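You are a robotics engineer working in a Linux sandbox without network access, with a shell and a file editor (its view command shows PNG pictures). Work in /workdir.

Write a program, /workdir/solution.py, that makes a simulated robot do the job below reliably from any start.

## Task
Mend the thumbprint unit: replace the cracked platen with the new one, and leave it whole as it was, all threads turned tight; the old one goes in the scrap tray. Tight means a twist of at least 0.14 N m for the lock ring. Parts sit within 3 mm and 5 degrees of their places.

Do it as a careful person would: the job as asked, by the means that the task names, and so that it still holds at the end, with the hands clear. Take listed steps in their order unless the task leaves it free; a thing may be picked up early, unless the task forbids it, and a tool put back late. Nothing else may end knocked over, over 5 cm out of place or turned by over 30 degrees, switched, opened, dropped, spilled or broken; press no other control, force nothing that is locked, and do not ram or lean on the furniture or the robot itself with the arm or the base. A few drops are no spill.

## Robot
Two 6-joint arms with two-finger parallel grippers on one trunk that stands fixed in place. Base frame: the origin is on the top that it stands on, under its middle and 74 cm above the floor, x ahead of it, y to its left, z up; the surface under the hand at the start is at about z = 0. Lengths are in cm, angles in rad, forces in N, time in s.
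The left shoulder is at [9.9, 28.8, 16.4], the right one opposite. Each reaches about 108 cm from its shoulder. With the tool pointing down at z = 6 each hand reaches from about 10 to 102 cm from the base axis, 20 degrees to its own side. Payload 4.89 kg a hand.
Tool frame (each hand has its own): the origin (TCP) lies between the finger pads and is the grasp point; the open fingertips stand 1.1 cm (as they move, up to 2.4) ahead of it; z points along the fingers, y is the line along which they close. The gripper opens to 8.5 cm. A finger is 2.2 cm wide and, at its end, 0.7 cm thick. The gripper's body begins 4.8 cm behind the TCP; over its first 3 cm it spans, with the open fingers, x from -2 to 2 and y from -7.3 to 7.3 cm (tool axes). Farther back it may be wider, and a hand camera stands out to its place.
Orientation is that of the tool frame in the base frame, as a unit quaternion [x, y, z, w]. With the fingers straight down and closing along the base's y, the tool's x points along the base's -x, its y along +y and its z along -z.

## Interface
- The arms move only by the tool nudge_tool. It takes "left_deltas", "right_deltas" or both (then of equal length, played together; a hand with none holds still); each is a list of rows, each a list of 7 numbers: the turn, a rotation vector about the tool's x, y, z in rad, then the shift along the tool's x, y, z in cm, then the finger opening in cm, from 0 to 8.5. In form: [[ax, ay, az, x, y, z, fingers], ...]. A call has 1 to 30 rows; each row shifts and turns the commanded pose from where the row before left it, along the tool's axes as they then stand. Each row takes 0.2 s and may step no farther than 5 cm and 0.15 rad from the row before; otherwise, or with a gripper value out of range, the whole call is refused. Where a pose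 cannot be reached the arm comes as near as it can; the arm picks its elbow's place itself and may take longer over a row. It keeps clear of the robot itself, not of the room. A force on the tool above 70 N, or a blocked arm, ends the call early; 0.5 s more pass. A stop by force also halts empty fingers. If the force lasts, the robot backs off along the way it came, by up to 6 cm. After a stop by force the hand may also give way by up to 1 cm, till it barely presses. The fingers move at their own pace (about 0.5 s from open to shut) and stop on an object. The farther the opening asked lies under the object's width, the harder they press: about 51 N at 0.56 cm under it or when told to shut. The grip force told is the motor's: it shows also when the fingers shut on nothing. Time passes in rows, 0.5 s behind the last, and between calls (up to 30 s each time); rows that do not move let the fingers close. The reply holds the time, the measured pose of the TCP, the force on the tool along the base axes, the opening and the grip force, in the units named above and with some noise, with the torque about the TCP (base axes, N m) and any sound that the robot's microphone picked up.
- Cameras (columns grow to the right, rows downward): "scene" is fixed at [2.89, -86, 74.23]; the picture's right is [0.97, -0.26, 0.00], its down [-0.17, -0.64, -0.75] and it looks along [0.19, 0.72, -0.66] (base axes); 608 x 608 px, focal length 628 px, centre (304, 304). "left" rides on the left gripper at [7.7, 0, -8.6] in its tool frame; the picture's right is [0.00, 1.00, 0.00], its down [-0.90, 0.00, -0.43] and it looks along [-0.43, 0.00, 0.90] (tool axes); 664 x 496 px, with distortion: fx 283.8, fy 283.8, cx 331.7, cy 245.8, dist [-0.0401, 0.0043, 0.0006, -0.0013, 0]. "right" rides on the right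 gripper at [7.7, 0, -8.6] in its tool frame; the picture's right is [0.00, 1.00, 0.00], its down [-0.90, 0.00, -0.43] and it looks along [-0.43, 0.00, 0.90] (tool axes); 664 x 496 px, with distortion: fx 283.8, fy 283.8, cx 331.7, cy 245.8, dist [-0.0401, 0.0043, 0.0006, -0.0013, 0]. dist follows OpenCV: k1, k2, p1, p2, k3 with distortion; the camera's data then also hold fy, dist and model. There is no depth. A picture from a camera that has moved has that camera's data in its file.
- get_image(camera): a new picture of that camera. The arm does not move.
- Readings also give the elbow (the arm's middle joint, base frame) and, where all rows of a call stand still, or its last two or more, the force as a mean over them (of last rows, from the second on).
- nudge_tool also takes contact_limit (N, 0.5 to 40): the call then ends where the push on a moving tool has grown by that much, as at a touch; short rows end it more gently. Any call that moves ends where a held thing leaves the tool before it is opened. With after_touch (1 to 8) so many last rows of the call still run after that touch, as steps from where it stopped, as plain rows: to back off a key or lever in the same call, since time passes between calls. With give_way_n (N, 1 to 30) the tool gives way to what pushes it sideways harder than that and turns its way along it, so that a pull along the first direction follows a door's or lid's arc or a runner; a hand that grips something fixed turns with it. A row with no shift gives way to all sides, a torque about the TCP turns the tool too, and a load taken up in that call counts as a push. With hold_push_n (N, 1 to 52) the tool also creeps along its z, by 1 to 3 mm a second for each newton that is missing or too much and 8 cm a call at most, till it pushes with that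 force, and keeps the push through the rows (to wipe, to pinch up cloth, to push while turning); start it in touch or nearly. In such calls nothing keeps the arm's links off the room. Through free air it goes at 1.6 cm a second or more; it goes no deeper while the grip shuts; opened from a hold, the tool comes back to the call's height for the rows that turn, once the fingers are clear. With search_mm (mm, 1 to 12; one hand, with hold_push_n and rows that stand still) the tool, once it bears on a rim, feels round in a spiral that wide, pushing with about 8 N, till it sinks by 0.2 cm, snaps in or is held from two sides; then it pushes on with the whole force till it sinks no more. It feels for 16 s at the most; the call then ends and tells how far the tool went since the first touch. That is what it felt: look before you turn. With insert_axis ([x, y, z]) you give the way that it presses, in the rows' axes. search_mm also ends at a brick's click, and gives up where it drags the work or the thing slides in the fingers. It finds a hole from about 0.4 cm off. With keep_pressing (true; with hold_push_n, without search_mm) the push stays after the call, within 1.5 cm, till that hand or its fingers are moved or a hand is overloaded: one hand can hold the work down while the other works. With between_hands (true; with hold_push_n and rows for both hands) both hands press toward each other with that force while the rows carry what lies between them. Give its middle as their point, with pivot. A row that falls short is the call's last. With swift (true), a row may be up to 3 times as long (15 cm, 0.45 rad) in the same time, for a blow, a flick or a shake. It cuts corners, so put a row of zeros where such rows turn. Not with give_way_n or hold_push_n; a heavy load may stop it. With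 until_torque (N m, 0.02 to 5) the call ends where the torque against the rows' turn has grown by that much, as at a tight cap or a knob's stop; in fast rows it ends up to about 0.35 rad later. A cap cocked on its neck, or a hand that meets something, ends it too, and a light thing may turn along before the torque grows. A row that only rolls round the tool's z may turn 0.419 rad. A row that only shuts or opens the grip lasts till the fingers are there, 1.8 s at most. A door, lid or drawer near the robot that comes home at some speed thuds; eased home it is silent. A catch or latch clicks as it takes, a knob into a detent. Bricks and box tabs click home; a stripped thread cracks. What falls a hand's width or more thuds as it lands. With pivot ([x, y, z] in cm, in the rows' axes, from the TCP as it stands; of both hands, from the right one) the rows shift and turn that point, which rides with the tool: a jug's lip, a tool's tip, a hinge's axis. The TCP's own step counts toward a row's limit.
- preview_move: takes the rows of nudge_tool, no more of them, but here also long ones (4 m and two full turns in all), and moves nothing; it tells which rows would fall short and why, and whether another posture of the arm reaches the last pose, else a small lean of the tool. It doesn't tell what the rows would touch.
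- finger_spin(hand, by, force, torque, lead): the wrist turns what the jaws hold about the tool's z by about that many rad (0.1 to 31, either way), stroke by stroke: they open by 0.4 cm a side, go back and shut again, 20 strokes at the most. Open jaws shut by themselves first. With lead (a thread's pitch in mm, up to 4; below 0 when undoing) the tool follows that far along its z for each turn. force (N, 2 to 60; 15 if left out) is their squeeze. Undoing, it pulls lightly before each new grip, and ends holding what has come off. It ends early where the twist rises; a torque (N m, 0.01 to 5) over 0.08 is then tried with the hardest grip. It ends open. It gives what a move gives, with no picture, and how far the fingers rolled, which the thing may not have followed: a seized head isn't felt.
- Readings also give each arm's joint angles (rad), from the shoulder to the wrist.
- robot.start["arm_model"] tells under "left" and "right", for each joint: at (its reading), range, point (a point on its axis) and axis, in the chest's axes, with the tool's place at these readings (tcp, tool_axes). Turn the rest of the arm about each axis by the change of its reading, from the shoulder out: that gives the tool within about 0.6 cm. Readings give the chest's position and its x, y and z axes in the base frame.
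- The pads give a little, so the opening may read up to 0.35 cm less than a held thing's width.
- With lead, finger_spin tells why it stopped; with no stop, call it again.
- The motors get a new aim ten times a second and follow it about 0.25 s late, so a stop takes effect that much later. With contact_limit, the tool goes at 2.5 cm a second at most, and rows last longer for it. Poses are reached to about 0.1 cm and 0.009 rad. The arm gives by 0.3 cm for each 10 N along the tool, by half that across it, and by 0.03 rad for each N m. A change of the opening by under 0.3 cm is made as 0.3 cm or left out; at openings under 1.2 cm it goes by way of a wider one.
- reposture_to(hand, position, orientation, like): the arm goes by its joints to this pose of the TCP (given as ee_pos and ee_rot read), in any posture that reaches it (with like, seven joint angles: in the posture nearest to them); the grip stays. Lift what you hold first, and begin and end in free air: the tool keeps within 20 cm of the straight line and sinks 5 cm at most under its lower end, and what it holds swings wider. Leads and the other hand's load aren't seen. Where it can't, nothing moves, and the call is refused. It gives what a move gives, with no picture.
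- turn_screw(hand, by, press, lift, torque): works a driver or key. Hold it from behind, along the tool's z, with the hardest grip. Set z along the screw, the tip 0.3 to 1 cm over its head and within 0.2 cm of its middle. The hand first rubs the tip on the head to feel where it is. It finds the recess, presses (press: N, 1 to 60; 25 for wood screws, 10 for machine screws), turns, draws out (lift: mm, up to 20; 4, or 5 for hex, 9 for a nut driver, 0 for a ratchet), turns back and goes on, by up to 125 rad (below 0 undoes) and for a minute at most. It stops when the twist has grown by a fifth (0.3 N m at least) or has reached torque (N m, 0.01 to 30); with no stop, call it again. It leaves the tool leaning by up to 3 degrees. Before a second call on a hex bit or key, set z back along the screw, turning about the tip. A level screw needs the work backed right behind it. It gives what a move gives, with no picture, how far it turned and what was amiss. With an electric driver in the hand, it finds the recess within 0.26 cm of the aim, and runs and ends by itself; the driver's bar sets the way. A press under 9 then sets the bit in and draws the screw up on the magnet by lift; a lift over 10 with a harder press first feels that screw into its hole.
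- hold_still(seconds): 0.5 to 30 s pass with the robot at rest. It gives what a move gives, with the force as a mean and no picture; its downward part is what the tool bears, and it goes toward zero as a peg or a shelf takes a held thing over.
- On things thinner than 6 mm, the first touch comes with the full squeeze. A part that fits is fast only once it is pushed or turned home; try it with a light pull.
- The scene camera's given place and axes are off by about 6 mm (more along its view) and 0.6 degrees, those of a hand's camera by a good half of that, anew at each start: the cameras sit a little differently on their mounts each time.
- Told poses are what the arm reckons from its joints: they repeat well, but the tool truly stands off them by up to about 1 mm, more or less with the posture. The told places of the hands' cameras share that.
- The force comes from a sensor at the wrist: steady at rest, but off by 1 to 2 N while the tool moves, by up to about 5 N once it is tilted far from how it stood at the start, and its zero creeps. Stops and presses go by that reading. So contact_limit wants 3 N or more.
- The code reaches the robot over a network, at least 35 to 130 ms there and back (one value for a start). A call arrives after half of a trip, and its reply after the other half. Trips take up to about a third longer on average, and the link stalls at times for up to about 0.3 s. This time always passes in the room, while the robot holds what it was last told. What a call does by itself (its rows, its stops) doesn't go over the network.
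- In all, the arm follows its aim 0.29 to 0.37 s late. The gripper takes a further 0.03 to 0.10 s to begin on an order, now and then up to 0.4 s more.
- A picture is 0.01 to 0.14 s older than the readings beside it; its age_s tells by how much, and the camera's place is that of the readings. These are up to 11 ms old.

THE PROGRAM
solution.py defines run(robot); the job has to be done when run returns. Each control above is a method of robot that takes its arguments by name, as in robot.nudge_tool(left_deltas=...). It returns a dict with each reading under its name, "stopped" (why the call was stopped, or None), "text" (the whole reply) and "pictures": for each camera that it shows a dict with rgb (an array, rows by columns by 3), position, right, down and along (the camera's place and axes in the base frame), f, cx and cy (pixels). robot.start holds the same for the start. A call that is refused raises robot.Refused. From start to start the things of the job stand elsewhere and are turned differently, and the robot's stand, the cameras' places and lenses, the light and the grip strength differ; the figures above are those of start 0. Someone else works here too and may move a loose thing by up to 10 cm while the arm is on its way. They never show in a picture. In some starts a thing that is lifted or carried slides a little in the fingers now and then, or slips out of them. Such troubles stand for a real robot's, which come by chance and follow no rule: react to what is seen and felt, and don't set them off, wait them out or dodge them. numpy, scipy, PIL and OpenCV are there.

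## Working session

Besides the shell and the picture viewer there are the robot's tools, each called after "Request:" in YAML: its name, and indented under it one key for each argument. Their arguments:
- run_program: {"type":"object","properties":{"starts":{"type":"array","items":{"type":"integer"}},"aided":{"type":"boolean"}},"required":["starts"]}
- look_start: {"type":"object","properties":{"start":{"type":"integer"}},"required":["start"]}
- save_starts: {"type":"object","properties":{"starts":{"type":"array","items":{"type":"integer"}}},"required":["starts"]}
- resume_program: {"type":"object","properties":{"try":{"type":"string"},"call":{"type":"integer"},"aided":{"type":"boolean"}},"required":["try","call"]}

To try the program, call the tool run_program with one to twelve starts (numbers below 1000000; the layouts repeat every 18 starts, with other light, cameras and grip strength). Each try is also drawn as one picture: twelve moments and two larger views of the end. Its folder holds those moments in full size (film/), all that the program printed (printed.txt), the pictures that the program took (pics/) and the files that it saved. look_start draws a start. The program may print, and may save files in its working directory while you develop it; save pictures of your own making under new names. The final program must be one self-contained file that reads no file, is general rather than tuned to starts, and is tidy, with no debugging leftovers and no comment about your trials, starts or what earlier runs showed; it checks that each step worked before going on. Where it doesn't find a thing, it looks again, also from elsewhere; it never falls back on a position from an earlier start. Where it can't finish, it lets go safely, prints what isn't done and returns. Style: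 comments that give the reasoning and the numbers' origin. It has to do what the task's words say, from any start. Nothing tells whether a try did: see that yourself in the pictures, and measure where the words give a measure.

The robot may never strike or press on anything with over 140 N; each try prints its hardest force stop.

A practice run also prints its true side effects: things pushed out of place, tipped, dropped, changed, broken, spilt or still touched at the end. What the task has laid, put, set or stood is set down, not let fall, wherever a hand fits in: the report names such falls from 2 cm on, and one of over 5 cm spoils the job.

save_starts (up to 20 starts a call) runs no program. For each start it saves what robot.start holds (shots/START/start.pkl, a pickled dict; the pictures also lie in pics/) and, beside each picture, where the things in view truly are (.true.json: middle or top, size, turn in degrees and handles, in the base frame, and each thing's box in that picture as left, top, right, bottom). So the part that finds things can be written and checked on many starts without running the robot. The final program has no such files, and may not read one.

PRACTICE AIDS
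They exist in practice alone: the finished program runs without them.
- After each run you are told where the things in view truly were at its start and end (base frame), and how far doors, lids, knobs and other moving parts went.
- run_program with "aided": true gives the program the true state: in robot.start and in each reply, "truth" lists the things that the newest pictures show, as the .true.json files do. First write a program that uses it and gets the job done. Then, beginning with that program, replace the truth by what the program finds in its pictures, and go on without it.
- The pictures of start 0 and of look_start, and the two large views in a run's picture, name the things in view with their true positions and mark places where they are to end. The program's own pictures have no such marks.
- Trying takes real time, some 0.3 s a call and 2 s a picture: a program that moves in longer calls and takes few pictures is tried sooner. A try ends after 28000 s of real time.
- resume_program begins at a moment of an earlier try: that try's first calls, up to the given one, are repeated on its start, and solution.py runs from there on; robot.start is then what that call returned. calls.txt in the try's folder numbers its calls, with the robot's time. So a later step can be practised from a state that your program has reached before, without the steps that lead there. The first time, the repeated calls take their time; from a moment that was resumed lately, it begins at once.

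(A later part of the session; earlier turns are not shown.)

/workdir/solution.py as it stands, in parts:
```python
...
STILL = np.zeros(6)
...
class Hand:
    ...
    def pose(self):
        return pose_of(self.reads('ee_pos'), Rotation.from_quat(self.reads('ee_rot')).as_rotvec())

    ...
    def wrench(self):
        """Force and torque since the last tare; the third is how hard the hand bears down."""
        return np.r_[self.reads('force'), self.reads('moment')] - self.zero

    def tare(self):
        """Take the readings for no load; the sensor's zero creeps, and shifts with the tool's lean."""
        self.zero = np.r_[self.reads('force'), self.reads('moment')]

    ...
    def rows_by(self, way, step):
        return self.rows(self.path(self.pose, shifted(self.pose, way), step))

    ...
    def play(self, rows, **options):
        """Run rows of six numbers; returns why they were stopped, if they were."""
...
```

```bash
cd /workdir && grep -v 'SHORT' runs/022_start11/log.txt | awk '{t=$1+0} t>1335 && t<1402' | cut -c1-230; echo; grep -v SHORT runs/022_start10/log.txt | awk '/STEP put in the seal/{f=1} /STEP put in the lock/{f=0} f' | cut -c1-200
```

```text
1335.4 c1019   v166 r [ 31.6  -13.49  12.75] 1.93 unit31.5,-13.3,0.0/y-69 plat31.5,-13.3,5.5 seal31.6,-13.4,10.2 ring19.9,-0.9,0.0 guid14.9,-12.0,0.0/y-69 old26.9,18.7,0.0/t90 tray27.0,19.0,0.0
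1335.4 c1019 held seal [-0. -0.  0.] -0.41
1335.4 c1019 see unit [ 31.58 -13.37] 110.89 1.73 [0.88]
1335.4 c1019 line [-0.02  0.07 -1.13]
1340.3 c1024   v167 r [ 31.54 -13.43  11.66] 1.93 unit31.5,-13.3,0.0/y-69 plat31.5,-13.3,5.5 seal31.5,-13.3,9.1 ring19.9,-0.9,0.0 guid14.9,-12.0,0.0/y-69 old26.9,18.7,0.0/t90 tray27.0,19.0,0.0
1340.3 c1024 held seal [-0.  0.  0.] -0.41
1340.3 c1024 see unit [ 31.57 -13.37] 110.83 1.76 [0.9]
1340.3 c1024 line [ 0.06  0.   -0.04]
1364.0 c1045 pressed [0.   0.03 0.13] [-0.7 -1.2 20.9]
1364.0 c1045 lowered seal 0 [ 31.55 -13.34   7.28]
1367.9 c1049   v168 r [ 31.4  -13.52  12.94] 1.94 unit31.5,-13.3,0.0/y-69 plat31.5,-13.3,5.5 seal31.4,-13.3,7.3 ring19.9,-0.9,0.0 guid14.9,-12.0,0.0/y-69 old26.9,18.7,0.0/t90 tray27.0,19.0,0.0
1367.9 c1049 see unit [ 31.57 -13.35] 110.88 1.73 [0.89]
1393.2 c1071 pressed [0.03 0.   0.4 ] [-1.8  0.2 29.5]
1393.2 c1071 home seal -0.0
1396.2 c1073 STEP put in the lock ring
1396.2 c1074 chose 91 0.02 [19.94 -1.    3.15] 1.83 0.0
1400.0 c1078   v169 r [19.9  -0.95  6.82] 1.83 unit31.5,-13.3,0.0/y-69 plat42.4,5.6,-0.1/t83 seal42.2,5.1,-0.8/t83 ring19.9,-0.9,0.0 guid14.9,-12.0,0.0/y-69 old26.9,18.7,0.0/t90 tray27.0,19.0,0.0
1400.0 c1078 see lock ring [19.96 -0.97] 36.17 1.78 [0.93]

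 347.4 c274 STEP put in the seal
 347.4 c275 chose 82 0.02 [15.07  0.    2.52] -1.57 0.0
 351.1 c279   v038 l [15.15  0.01  4.81] -1.57 unit15.2,15.1,0.0/y110 plat15.2,15.0,5.5 seal15.1,0.1,0.0 ring-2.0,15.0,0.0 guid30.1,7.0,0.0/y110 old22.9,-10.8,-0.2/t90 tray22.6,-11.3,0.0
 351.1 c279 see seal [15.06  0.01] -19.99 1.64 [1.0]
 359.9 c286 closed seal 3.26 [0.2 0.  0. ]
 359.9 c287   v039 l [15.03  0.12  2.53] -1.53 unit15.2,15.1,0.0/y110 plat15.2,15.0,5.5 seal15.1,0.1,0.0 ring-2.0,15.0,0.0 guid30.1,7.0,0.0/y110 old22.9,-10.8,-0.2/t90 tray22.6,-11.3,0.0
 359.9 c287 held seal [ 0.07 -0.   -0.  ] 0.09
 361.5 c288 pull 0.01 [ 0.2  0.2 -0.2]
 365.8 c290 chose 15 0.06 [15.21 15.1   9.83] -1.62 0.0
 368.4 c293   v040 l [15.22 15.07 12.66] -1.62 unit15.2,15.1,0.0/y110 plat15.2,15.0,5.5 seal15.2,15.1,10.3 ring-2.0,15.0,0.0 guid30.1,7.0,0.0/y110 old22.9,-10.8,-0.2/t90 tray22.6,-11.3,0.0
 368.4 c293 held seal [-0.12  0.02 -0.  ] 0.09
 368.4 c293 see unit [15.2  15.05] 109.73 1.93 [1.0]
 368.4 c293 line [-0.05  0.13 -1.03]
 373.2 c298   v041 l [15.17 15.29 11.63] -1.62 unit15.2,15.1,0.0/y110 plat15.2,15.0,5.5 seal15.2,15.3,9.3 ring-2.0,15.0,0.0 guid30.1,7.0,0.0/y110 old22.9,-10.8,-0.2/t90 tray22.6,-11.3,0.0
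 373.2 c298 held seal [-0.03 -0.03  0.  ] 0.09
 373.2 c298 see unit [15.21 15.05] 109.73 1.93 [1.0]
 373.2 c298 line [ 0.06 -0.04 -0.  ]
 388.3 c312 pressed [0.03 0.01 0.91] [-2.   0.4 20.3]
 388.3 c312 lowered seal 0 [15.25 15.15  8.06]
 391.8 c316   v042 l [15.13 15.5  13.04] -1.61 unit15.2,15.1,0.0/y110 plat15.2,15.1,5.5 seal15.2,15.5,7.2/t37 ring-2.0,15.0,0.0 guid30.1,7.0,0.0/y110 old22.9,-10.8,-0.2/t90 tray22.6,-11.3,0.0
 391.8 c316 see unit [15.2  15.02] 109.73 1.94 [1.0]
 405.2 c328 pressed [-0.01 -0.04  1.68] [-3.4 -0.5 25.7]
 405.2 c328 home seal 1.28
 406.7 c330    STOP stopped in row 3 (left hand): the held thing left the tool; the commanded pose is now the measured one
 407.6 c330 TROUBLE the seal sits +13 mm off its place
 409.1 c332 chose 27 0.17 [15.2  15.02 22.  ] -0.76 0.0
 412.4 c336   v043 l [15.24 15.04 22.02] -0.76 unit15.2,15.1,0.0/y110 plat15.2,15.1,5.5 seal15.3,15.4,7.3/t32 ring-2.0,15.0,0.0 guid30.1,7.0,0.0/y110 old22.9,-10.8,-0.2/t90 tray22.6,-11.3,0.0
 412.4 c336 find unit [15.21 15.05] 109.69 0.97
 412.4 c337 chose 27 0.46 [15.16 15.3  20.  ] -3.05 0.0
 418.1 c341   v044 l [15.2  15.31 19.99] -3.05 unit15.2,15.1,0.0/y110 plat15.2,15.1,5.5 seal15.3,15.4,7.3/t32 ring-2.0,15.0,0.0 guid30.1,7.0,0.0/y110 old22.9,-10.8,-0.2/t90 tray22.6,-11.3,0.0
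 418.1 c342 chose 27 0.3 [15.16 15.3  20.  ] -1.55 0.0
 422.4 c346   v045 l [15.18 15.31 19.96] -1.55 unit15.2,15.1,0.0/y110 plat15.2,15.1,5.5 seal15.3,15.4,7.3/t32 ring-2.0,15.0,0.0 guid30.1,7.0,0.0/y110 old22.9,-10.8,-0.2/t90 tray22.6,-11.3,0.0
 422.4 c347 chose 27 0.32 [15.16 15.3  20.  ] 0.05 0.0
 426.8 c351   v046 l [15.18 15.31 19.94] 0.05 unit15.2,15.1,0.0/y110 plat15.2,15.1,5.5 seal15.3,15.4,7.3/t32 ring-2.0,15.0,0.0 guid30.1,7.0,0.0/y110 old22.9,-10.8,-0.2/t90 tray22.6,-11.3,0.0
 426.8 c352 chose 27 0.3 [15.16 15.3  20.  ] 1.55 0.0
 431.1 c356   v047 l [15.2  15.32 20.13] 1.55 unit15.2,15.1,0.0/y110 plat15.2,15.1,5.5 seal15.3,15.4,7.3/t32 ring-2.0,15.0,0.0 guid30.1,7.0,0.0/y110 old22.9,-10.8,-0.2/t90 tray22.6,-11.3,0.0
 431.1 c357 chose 27 0.92 [19.25 15.81 17.29] -3.04 0.0
 441.6 c363   v048 l [19.21 15.83 17.38] -3.04 unit15.2,15.1,0.0/y110 plat15.2,15.1,5.5 seal15.3,15.4,7.3/t32 ring-2.0,15.0,0.0 guid30.1,7.0,0.0/y110 old22.9,-10.8,-0.2/t90 tray22.6,-11.3,0.0
 441.6 c364 chose 27 4.56 [15.16 19.42 17.29] -1.54 0.0
 445.9 c368   v049 l [15.17 19.39 17.24] -1.55 unit15.2,15.1,0.0/y110 plat15.2,15.1,5.5 seal15.3,15.4,7.3/t32 ring-2.0,15.0,0.0 guid30.1,7.0,0.0/y110 old22.9,-10.8,-0.2/t90 tray22.6,-11.3,0.0
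 445.9 c369 chose 27 0.32 [11.28 15.19 17.29] 0.06 0.0
 450.4 c373   v050 l [11.31 15.16 17.35] 0.06 unit15.2,15.1,0.0/y110 plat15.2,15.1,5.5 seal15.3,15.4,7.3/t32 ring-2.0,15.0,0.0 guid30.1,7.0,0.0/y110 old22.9,-10.8,-0.2/t90 tray22.6,-11.3,0.0
 450.4 c374 chose 27 0.3 [15.22 11.42 17.29] 1.56 0.0
 454.6 c378   v051 l [15.2  11.44 17.28] 1.56 unit15.2,15.1,0.0/y110 plat15.2,15.1,5.5 seal15.3,15.4,7.3/t32 ring-2.0,15.0,0.0 guid30.1,7.0,0.0/y110 old22.9,-10.8,-0.2/t90 tray22.6,-11.3,0.0
 454.6 c378 measured seal [15.22 15.31  8.61] [15.22 15.22  8.36] 32.34 1.51
 454.6 c379 chose 41 6.03 [15.28 15.6  10.77] 1.41 0.0
 458.4 c382   v052 l [15.27 15.6  13.87] 1.41 unit15.2,15.1,0.0/y110 plat15.2,15.1,5.5 seal15.3,15.4,7.3/t32 ring-2.0,15.0,0.0 guid30.1,7.0,0.0/y110 old22.9,-10.8,-0.2/t90 tray22.6,-11.3,0.0
 458.4 c382 see seal [15.21 15.2 ] -23.08 1.63 [1.0]
 467.1 c389 closed seal 3.39 [ 0.1 -0.5 -0.1]
 467.1 c390   v053 l [15.33 15.55 10.72] 1.4 unit15.2,15.1,0.0/y110 plat15.3,15.1,5.5 seal15.3,15.4,7.3/t33 ring-2.0,15.0,0.0 guid30.1,7.0,0.0/y110 old22.9,-10.8,-0.2/t90 tray22.6,-11.3,0.0
 467.1 c390 held seal [-0.01 -0.    0.  ] -32.33
 468.6 c391 pull 0.01 [ 0.2 -0.1 -0.6]
 470.3 c393 chose 260 5.78 [40.83  1.05  2.19] 1.4 0.56
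 476.6 c397   v054 l [40.86  1.09  6.67] 1.4 unit15.2,15.1,0.0/y110 plat15.3,15.1,5.5 seal41.1,2.1,4.4/t1 ring-2.0,15.0,0.0 guid30.1,7.0,0.0/y110 old22.9,-10.8,-0.2/t90 tray22.6,-11.3,0.0
 476.6 c397 held seal [-0.01  0.   -0.  ] -32.33
 481.9 c398 set seal [41.05  2.03  0.38] 0.38
 484.8 c401 chose 27 0.86 [41.05  2.03 20.  ] -2.9 0.0
 496.0 c407   v055 l [41.02  1.93 19.98] -2.89 unit15.2,15.1,0.0/y110 plat15.3,15.1,5.5 seal41.0,2.2,0.0 ring-2.0,15.0,0.0 guid30.1,7.0,0.0/y110 old22.9,-10.8,-0.2/t90 tray22.6,-11.3,0.0
 496.0 c408 chose 26 0.3 [41.05  2.03 20.  ] -1.4 0.0
 500.2 c412   v056 l [41.09  2.   19.95] -1.4 unit15.2,15.1,0.0/y110 plat15.3,15.1,5.5 seal41.0,2.2,0.0 ring-2.0,15.0,0.0 guid30.1,7.0,0.0/y110 old22.9,-10.8,-0.2/t90 tray22.6,-11.3,0.0
 500.2 c413 chose 27 0.32 [41.05  2.03 20.  ] 0.2 0.0
 504.7 c417   v057 l [41.02  2.02 19.99] 0.2 unit15.2,15.1,0.0/y110 plat15.3,15.1,5.5 seal41.0,2.2,0.0 ring-2.0,15.0,0.0 guid30.1,7.0,0.0/y110 old22.9,-10.8,-0.2/t90 tray22.6,-11.3,0.0
 504.7 c418 chose 27 0.3 [41.05  2.03 20.  ] 1.7 0.0
 509.0 c422   v058 l [41.03  2.02 19.97] 1.71 unit15.2,15.1,0.0/y110 plat15.3,15.1,5.5 seal41.0,2.2,0.0 ring-2.0,15.0,0.0 guid30.1,7.0,0.0/y110 old22.9,-10.8,-0.2/t90 tray22.6,-11.3,0.0
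 509.0 c423 chose 23 0.92 [44.88  3.21 13.  ] -2.9 0.0
 518.4 c428   v059 l [44.9   3.29 13.04] -2.89 unit15.2,15.1,0.0/y110 plat15.3,15.1,5.5 seal41.0,2.2,0.0 ring-2.0,15.0,0.0 guid30.1,7.0,0.0/y110 old22.9,-10.8,-0.2/t90 tray22.6,-11.3,0.0
 518.4 c429 chose 25 0.3 [40.3   6.17 13.  ] -1.4 0.0
 522.7 c433   v060 l [40.34  6.14 13.06] -1.39 unit15.2,15.1,0.0/y110 plat15.3,15.1,5.5 seal41.0,2.2,0.0 ring-2.0,15.0,0.0 guid30.1,7.0,0.0/y110 old22.9,-10.8,-0.2/t90 tray22.6,-11.3,0.0
 522.7 c434 chose 27 0.32 [37.08  1.42 13.  ] 0.2 0.0
 527.2 c438   v061 l [37.03  1.42 12.96] 0.2 unit15.2,15.1,0.0/y110 plat15.3,15.1,5.5 seal41.0,2.2,0.0 ring-2.0,15.0,0.0 guid30.1,7.0,0.0/y110 old22.9,-10.8,-0.2/t90 tray22.6,-11.3,0.0
 527.2 c439 chose 27 0.3 [41.53 -1.73 13.  ] 1.7 0.0
 531.5 c443   v062 l [41.55 -1.69 12.94] 1.7 unit15.2,15.1,0.0/y110 plat15.3,15.1,5.5 seal41.0,2.2,0.0 ring-2.0,15.0,0.0 guid30.1,7.0,0.0/y110 old22.9,-10.8,-0.2/t90 tray22.6,-11.3,0.0
 531.5 c443 measured seal [41.    2.19  0.63] [40.98  2.17  0.09] 1.15 1.5
 531.5 c444 chose 69 6.38 [40.98  2.2   2.61] 0.64 0.01
 538.1 c448   v063 l [40.95  2.2   4.91] 0.64 unit15.2,15.1,0.0/y110 plat15.3,15.1,5.5 seal41.0,2.2,0.0 ring-2.0,15.0,0.0 guid30.1,7.0,0.0/y110 old22.9,-10.8,-0.2/t90 tray22.6,-11.3,0.0
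 538.1 c448 see seal [40.97  2.15] -25.1 1.57 [1.0]
 545.9 c454 closed seal 3.33 [0.1 0.  2.7]
 545.9 c455   v064 l [41.    2.15  2.64] 0.64 unit15.2,15.1,0.0/y110 plat15.3,15.1,5.5 seal41.0,2.2,0.0 ring-2.0,15.0,0.0 guid30.1,7.0,0.0/y110 old22.9,-10.8,-0.2/t90 tray22.6,-11.3,0.0
 545.9 c455 held seal [ 0. -0. -0.] -1.35
 547.5 c456 pull 0.01 [-0.3  0.4 -0.3]
 551.8 c458 chose 14 0.04 [15.19 15.03  9.85] 0.64 0.02
 555.9 c461   v065 l [15.18 15.04 12.87] 0.64 unit15.2,15.1,0.0/y110 plat15.3,15.1,5.5 seal15.2,15.1,10.2/t1 ring-2.0,15.0,0.0 guid30.1,7.0,0.0/y110 old22.9,-10.8,-0.2/t90 tray22.6,-11.3,0.0
 555.9 c461 held seal [0. 0. 0.] -1.35
 555.9 c461 see unit [15.23 15.04] 109.53 1.93 [1.0]
 555.9 c461 line [ 0.04 -0.01 -1.22]
 560.5 c466   v066 l [15.2  14.98 11.59] 0.64 unit15.2,15.1,0.0/y110 plat15.3,15.1,5.5 seal15.2,15.0,8.9/t1 ring-2.0,15.0,0.0 guid30.1,7.0,0.0/y110 old22.9,-10.8,-0.2/t90 tray22.6,-11.3,0.0
 560.5 c466 held seal [-0. -0.  0.] -1.35
 560.5 c466 see unit [15.23 15.04] 109.5 1.94 [1.0]
 560.5 c466 line [0.02 0.05 0.06]
 583.3 c487 pressed [-0.01 -0.01  0.2 ] [-2.1  2.5 24.6]
 583.3 c487 lowered seal 0 [15.3  15.06  7.35]
 587.2 c491   v067 l [15.11 15.13 13.05] 0.65 unit15.2,15.1,0.0/y110 plat15.2,15.1,5.5 seal15.2,15.1,7.3 ring-2.0,15.0,0.0 guid30.1,7.0,0.0/y110 old22.9,-10.8,-0.2/t90 tray22.6,-11.3,0.0
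 587.2 c491 see unit [15.23 15.02] 109.5 1.95 [1.0]
 609.5 c512 pressed [ 0.05 -0.04  0.38] [-1.8  2.1 25.7]
 609.5 c512 home seal -0.02
```

```bash
cd /workdir && for s in 0 1 2 3 5 6 9 10 11; do echo == $s; grep -h ' home \|lowered' runs/022_start$s/log.txt | cut -c14-70 | tr '\n' ';' | sed 's/  */ /g'; echo; done; echo; for s in 0 1 2 3 5 6 7 8 9 10 11 12; do echo -n "$s: "; awk '/STEP take off the finger/{f=1} /STEP undo/{f=0} f' runs/022_start$s/log.txt | grep 'pull\|SOUND' | cut -c13-60 | tr '\n' ';' | sed 's/  */ /g'; echo; done;  for s in 0 1 2 3 5 6 9 10 11; do echo -n "$s: "; grep twist runs/022_start$s/log.txt | tail -6 | awk '{printf "%s/%s ", $4,$5}'; echo; done
```

```text
== 0
owered new platen 0 [15.65 0.49 5.51];ome new platen 0.04;owered seal 0 [15.62 0.34 7.3 ];ome seal -0.02;owered lock ring 0 [15.65 0.44 8.06];owered lock ring 0.08 [15.75 0.44 8.06];owered lock ring 0.08 [15.65 0.47 8.07];owered lock ring 0.08 [15.6 0.5 8.09];owered lock ring 0.08 [15.59 0.39 6.03];ome lock ring -0.04;owered finger guide 0 [15.63 0.37 5.12];ome finger guide -0.19;
== 1
owered new platen 0 [23.93 -4.4 5.51];ome new platen 0.08;owered seal 0 [23.98 -4.36 7.22];ome seal 0.01;owered lock ring 0 [23.86 -4.48 6.05];ome lock ring 0.0;owered finger guide 0 [23.91 -4.49 5.16];ome finger guide -0.0;
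== 2
lowered new platen 0 [22.29 -5.27 5.55];home new platen 0.04;lowered seal 0 [22.31 -5.21 7.25];home seal -0.04;lowered lock ring 0 [22.28 -5.24 6.03];home lock ring -0.05;lowered finger guide 0 [22.28 -5.33 5.14];home finger guide -0.28;lowered finger guide 0 [22.17 -5.27 5.1 ];home finger guide -0.05;
== 3
owered new platen 0 [24.95 -8.93 5.51];ome new platen 0.03;owered seal 0 [25.01 -8.91 7.27];ome seal -0.02;owered lock ring 0 [24.94 -8.94 6.06];ome lock ring -0.06;owered finger guide 0 [24.93 -8.97 5.14];ome finger guide -0.09;
== 5
owered new platen 0 [21.6 2.27 5.52];ome new platen 0.04;owered seal 0 [21.54 2.24 7.28];ome seal -0.02;lowered lock ring 0 [21.58 2.24 8. ];lowered lock ring 0.08 [21.76 2.29 8.03];lowered lock ring 0.08 [21.66 2.34 8.01];lowered lock ring 0.08 [21.54 2.26 8.01];lowered lock ring 0.08 [21.54 2.25 6.36];lowered lock ring 0.08 [21.56 2.18 6.33];lowered lock ring 0.08 [21.66 2.22 6.29];lowered lock ring 0.16 [21.77 2.29 6.24];lowered lock ring 0.16 [21.72 2.42 6.32];lowered lock ring 0.16 [21.59 2.4 6.27];lowered lock ring 0.16 [21.54 2.25 6.31];lowered lock ring 0.16 [21.61 2.12 6.32];lowered lock ring 0.16 [21.68 2.16 6.3 ];lowered lock ring 0 [21.5 2.3 6.31];lowered lock ring 0.08 [21.58 2.31 6.03];home lock ring -0.05;lowered finger guide 0 [21.58 2.31 5.15];home finger guide -0.05;
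== 6
owered new platen 0 [28.88 -5.04 5.5 ];ome new platen 0.02;owered seal 0 [28.85 -5.1 7.28];ome seal -0.04;owered lock ring 0 [28.76 -5.09 6. ];ome lock ring -0.09;owered finger guide 0 [28.41 -5.13 8.13];owered finger guide 0.08 [28.53 -5.13 5.5 ];ome finger guide -0.1;
== 9
owered new platen 0 [19.95 2.39 5.56];ome new platen 0.02;owered seal 0 [20. 2.45 7.26];ome seal -0.03;owered lock ring 0 [20.01 2.41 6.05];ome lock ring -0.05;owered finger guide 0 [19.98 2.32 5.53];ome finger guide -0.03;
== 10
owered new platen 0 [15.2 15.06 6.43];owered new platen 0.08 [15.26 15.08 6.44];owered new platen 0.08 [15.19 15.1 5.72];ome new platen 0.03;owered seal 0 [15.25 15.15 8.06];ome seal 1.28;owered seal 0 [15.3 15.06 7.35];ome seal -0.02;owered lock ring 0 [15.21 15.01 6.29];owered lock ring 0.08 [15.32 15.01 6.3 ];owered lock ring 0.08 [15.24 15.1 6.03];ome lock ring -0.05;owered finger guide 0 [15.15 15.05 5.14];ome finger guide -0.21;owered finger guide 0 [15.07 15.12 5.14];ome finger guide -0.05;
== 11
owered new platen 0 [ 31.58 -13.33 5.6 ];ome new platen 0.02;lowered seal 0 [ 31.55 -13.34 7.28];home seal -0.0;lowered lock ring 0 [ 31.53 -13.38 6.02];home lock ring -0.08;lowered finger guide 0 [ 31.62 -13.39 5.48];home finger guide -0.23;lowered finger guide 0 [ 31.53 -13.44 5.15];home finger guide -0.07;

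0: ull 0.01 [ 1.9 1.6 -11.7]; SOUND pop;ull 0.01 [ 0.5 -0.7 -0.6];pull 0.01 [-0.6 -0.3 -1.5];
1: ull 0.01 [ 2.2 2. -11.5]; SOUND pop;ull 0.01 [ 0.6 0.3 -0.7];
2: ull 0.01 [ 2. 2.5 -11.3]; SOUND pop;ull 0.01 [ 0. 0.2 -0.6];
3: ull 0.01 [ -2.5 -0.8 -11. ]; SOUND pop;ull 0.01 [-2.1 -3.9 -2.2];
5: ull 0.01 [ 1.1 -1.6 -10.6]; SOUND pop;ull 0.01 [-0.3 0. -0.9];
6: ull 0.01 [ 1.9 0.8 -12.4]; SOUND pop;ull 0.01 [ 0.3 -0.3 -1.7];
7: ull 0.01 [ 1.8 3. -11.2]; SOUND pop;ull 0.01 [-0.5 -0.5 -0.4];
8:  SOUND pop;ull 0.01 [-2.3 -0.7 -2.1];
9: ull 0.01 [ 1.4 1.9 -11.4]; SOUND pop;ull 0.01 [-0.2 0.3 -0.6];
10:  SOUND pop;ull 0.01 [-0.6 0.5 1.4];
11: ull 0.01 [ -0.1 -2.2 -12.3]; SOUND pop;ull 0.01 [-0.3 -0.1 -0.9];
12: ull 0.01 [ 0.7 1.4 -12.4]; SOUND pop;ull 0.01 [ 0. -0.4 -0.1]; SOUND thud;pull 0.01 [ 0.4 0.4 -0.8];
0: 0.3/0.05 0.3/0.16 0.13/0.22 0.05/0.26 
1: 0.29/0.06 0.3/0.05 0.27/0.05 0.29/0.12 0.18/0.23 0.04/0.26 
2: 0.27/0.06 0.26/0.06 0.3/0.17 0.12/0.24 0.03/0.24 0.03/0.27 
3: 0.27/0.05 0.27/0.06 0.26/0.05 0.3/0.05 0.29/0.2 0.08/0.24 
5: 0.29/0.05 0.29/0.05 0.3/0.05 0.3/0.05 0.3/0.2 0.08/0.25 
6: 0.29/0.05 0.3/0.05 0.29/0.05 0.27/0.06 0.29/0.14 0.16/0.24 
9: 0.29/0.05 0.27/0.05 0.3/0.1 0.21/0.22 0.05/0.23 0.04/0.26 
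10: 0.3/0.05 0.29/0.06 0.3/0.05 0.3/0.13 0.29/0.24 0.03/0.38 
11: 0.27/0.05 0.29/0.05 0.3/0.12 0.18/0.21 0.07/0.23 0.04/0.25 
```

```bash
cd /workdir; grep -v 'SHORT\| v[0-9]' runs/022_start10/log.txt | grep -B8 'twist 0.03' | cut -c1-120; sed -n '1070,1080p' runs/022_start11/calls.txt | cut -c1-220; cat > dev/x3.py <<'E'

def run(robot):
    np.set_printoptions(precision=2, suppress=True, linewidth=250)
    s = robot.start
    print({k: v for k, v in s.items() if k.startswith('right') and 'joint' not in k}, [k for k in s])
    got = robot.get_image(camera='right')
    print([(t['name'], t['centre'], t['tilt']) for t in got['truth'] if 'centre' in t and 'plat' in t['name']])
E
cat dev/src/[abc]_*.py dev/x3.py > solution.py
```

```text
 803.8 c676 twist 0.27 0.07 [-1.   1.5  5.9] 5.64
 808.2 c679 twist 0.3 0.05 [-0.8  1.3  5.9] 5.63
 811.1 c681 twist 0.29 0.06 [-0.5  0.9  3.8] 5.62
 815.5 c684 twist 0.3 0.05 [-1.1  0.9  3.3] 5.6
 818.5 c686 twist 0.3 0.13 [-0.9  0.7  3.2] 5.59
 820.6 c688 pressed [0.01 0.   0.5 ] [-2.7  3.  12.3]
 823.3 c690 twist 0.29 0.24 [-5.5 -0.9  9.7] 5.46
 823.3 c690 pressed [0.  0.  0.5] [-5.5 -0.9  9.7]
 824.4 c691 twist 0.03 0.38 [-4.7 -0.4  9.5] 5.46
1070 1391.5 s nudge_tool
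1071 1393.2 s nudge_tool
1072 1394.7 s nudge_tool
1073 1396.2 s nudge_tool
1074 1396.4 s preview_move
1075 1396.6 s preview_move
1076 1398.7 s nudge_tool
1077 1400.0 s nudge_tool
1078 1400.1 s get_image
1079 1401.3 s nudge_tool
1080 1404.0 s nudge_tool
```

Request:
resume_program:
  try: "022_start11"
  call: 1073
  aided: true

```text
start 11: the program ran to its end; ended at 1396 s after 1 calls; force stops 0; side effects: tr platen is still touched; tr seal is still touched; picture: runs/023_start11/film.png
truly, at the start (base frame, cm): thumbprint unit middle [31.6, -13.3, 3.2], turned -69.0 degrees; platen middle [23.5, -36.3, 1.6], turned 110.0 degrees; lock ring middle [31.6, -13.3, 7.0], turned -69.0 degrees; finger guide middle [31.6, -13.3, 6.9], turned -69.0 degrees; cracked platen middle [31.6, -13.3, 7.1], turned -69.0 degrees; scrap tray top [27.0, 19.0, 0.4], turned -90.0 degrees; leaflet middle [53.7, -41.5, 13.3], turned -90.0 degrees
truly, at the end (base frame, cm): thumbprint unit middle [31.5, -13.3, 3.2], turned -69.0 degrees; platen middle [31.5, -13.4, 10.4], turned -26.0 degrees; platen seal middle [31.5, -13.4, 11.0], turned -159.0 degrees; lock ring middle [19.9, -0.9, 1.4], turned -5.0 degrees; finger guide middle [14.9, -12.0, 1.9], turned -69.0 degrees; cracked platen middle [26.9, 18.7, 1.8], turned -113.0 degrees; scrap tray top [27.0, 19.0, 0.4], turned -90.0 degrees; scrap tray middle [27.0, 19.0, 1.4], turned -90.0 degrees; leaflet middle [53.7, -41.5, 13.3], turned -90.0 degrees
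{'right_ee_pos': [31.46, -13.51, 13.84], 'right_ee_rot': [0.826, -0.564, 0.001, -0.005], 'right_force': [-0.2, -0.3, -0.9], 'right_moment': [0.03, -0.01, 0.01], 'right_finger_gap': 2.16, 'right_finger_force': 1.4, 'right_elbow': [-1.5, -45.13, 58.1]} ['stopped', 'text', 'time', 'left_ee_pos', 'left_ee_rot', 'left_force', 'left_moment', 'left_finger_gap', 'left_finger_force', 'left_joint angles', 'left_elbow', 'right_ee_pos', 'right_ee_rot', 'right_force', 'right_moment', 'right_finger_gap', 'right_finger_force', 'right_joint angles', 'right_elbow', "right joints allow a turn about the tool's z of", 'chest position', 'chest axes', 'truth', 'pictures', 'arm_model']
[('platen', [31.5, -13.4, 10.4], 2), ('platen seal', [31.5, -13.4, 11.0], 2), ('cracked platen', [26.9, 18.7, 1.8], 90)]
```

```bash
cd /workdir && cat > dev/x3.py <<'E'

def note(*a): pass
def run(robot):
    np.set_printoptions(precision=2, suppress=True, linewidth=250)
    s = robot.start
    hand = Hand(robot, 'right', dict(s)); hand.opening = 0; hand.tare()
    p = hand.pose[:3, 3].copy(); out = []
    for k in range(30):
        step = 0.7 * (p - hand.pose[:3, 3] + 0.015 * hand.wrench[:3]); step[2] = -0.1 if hand.pose[2,3] < p[2]-0.3 else -0.15
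        hand.play(hand.rows_by(step, 1.0) + [STILL])
        out.append(f'{9.1+hand.pose[2,3]-p[2]:.2f}:{hand.wrench[2]:.1f}')
        ks=[k for k in hand.readings if k not in s]
        if ks: print({k: hand.readings[k] for k in ks})
        if hand.wrench[2] > 22: break
    print(' '.join(out))
E
cat dev/src/[abc]_*.py dev/x3.py > solution.py; grep -n 'line' runs/022_start11/log.txt | sed -n '3,4p';  sed -n '1022,1028p' runs/022_start11/calls.txt; grep -n -i 'snap' -r runs/022_start11/*.txt | head -3
```

```text
512:1335.4 c1019 line [-0.02  0.07 -1.13]
516:1340.3 c1024 line [ 0.06  0.   -0.04]
1022 1339.2 s nudge_tool
1023 1340.3 s nudge_tool
1024 1340.5 s get_image
1025 1341.8 s nudge_tool
1026 1342.9 s nudge_tool
1027 1344.0 s nudge_tool
1028 1345.1 s nudge_tool
runs/022_start11/log.txt:606:1707.1 c1331    SOUND snap
runs/022_start11/log.txt:653:1860.4 c1456    SOUND snap
```

Request:
resume_program:
  try: "022_start11"
  call: 1025
  aided: true

```text
start 11: the program ran to its end; ended at 1371 s after 26 calls; force stops 0; side effects: tr seal is still touched; picture: runs/024_start11/film.png
truly, at the start (base frame, cm): thumbprint unit middle [31.6, -13.3, 3.2], turned -69.0 degrees; platen middle [23.5, -36.3, 1.6], turned 110.0 degrees; lock ring middle [31.6, -13.3, 7.0], turned -69.0 degrees; finger guide middle [31.6, -13.3, 6.9], turned -69.0 degrees; cracked platen middle [31.6, -13.3, 7.1], turned -69.0 degrees; scrap tray top [27.0, 19.0, 0.4], turned -90.0 degrees; leaflet middle [53.7, -41.5, 13.3], turned -90.0 degrees
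truly, at the end (base frame, cm): thumbprint unit middle [31.5, -13.3, 3.2], turned -69.0 degrees; platen middle [31.6, -13.3, 7.1], turned -27.0 degrees; platen seal middle [31.6, -13.4, 7.7], turned -159.0 degrees; lock ring middle [19.9, -0.9, 1.4], turned -5.0 degrees; finger guide middle [14.9, -12.0, 1.9], turned -69.0 degrees; cracked platen middle [26.9, 18.7, 1.8], turned -113.0 degrees; scrap tray top [27.0, 19.0, 0.4], turned -90.0 degrees; scrap tray middle [27.0, 19.0, 1.4], turned -90.0 degrees; leaflet middle [53.7, -41.5, 13.3], turned -90.0 degrees
9.00:0.2 8.90:0.5 8.75:1.9 8.74:3.6 8.73:6.2 8.72:8.6 8.45:5.9 8.43:6.9 8.42:9.6 8.37:11.3 8.25:11.9 8.23:11.2 8.18:13.7 8.07:13.8 7.97:14.0 7.86:14.6 7.78:14.2 7.69:14.2 7.61:14.3 7.52:14.2 7.47:14.6 7.41:17.0 7.40:18.9 7.34:20.1 7.33:21.8 7.33:24.0
```

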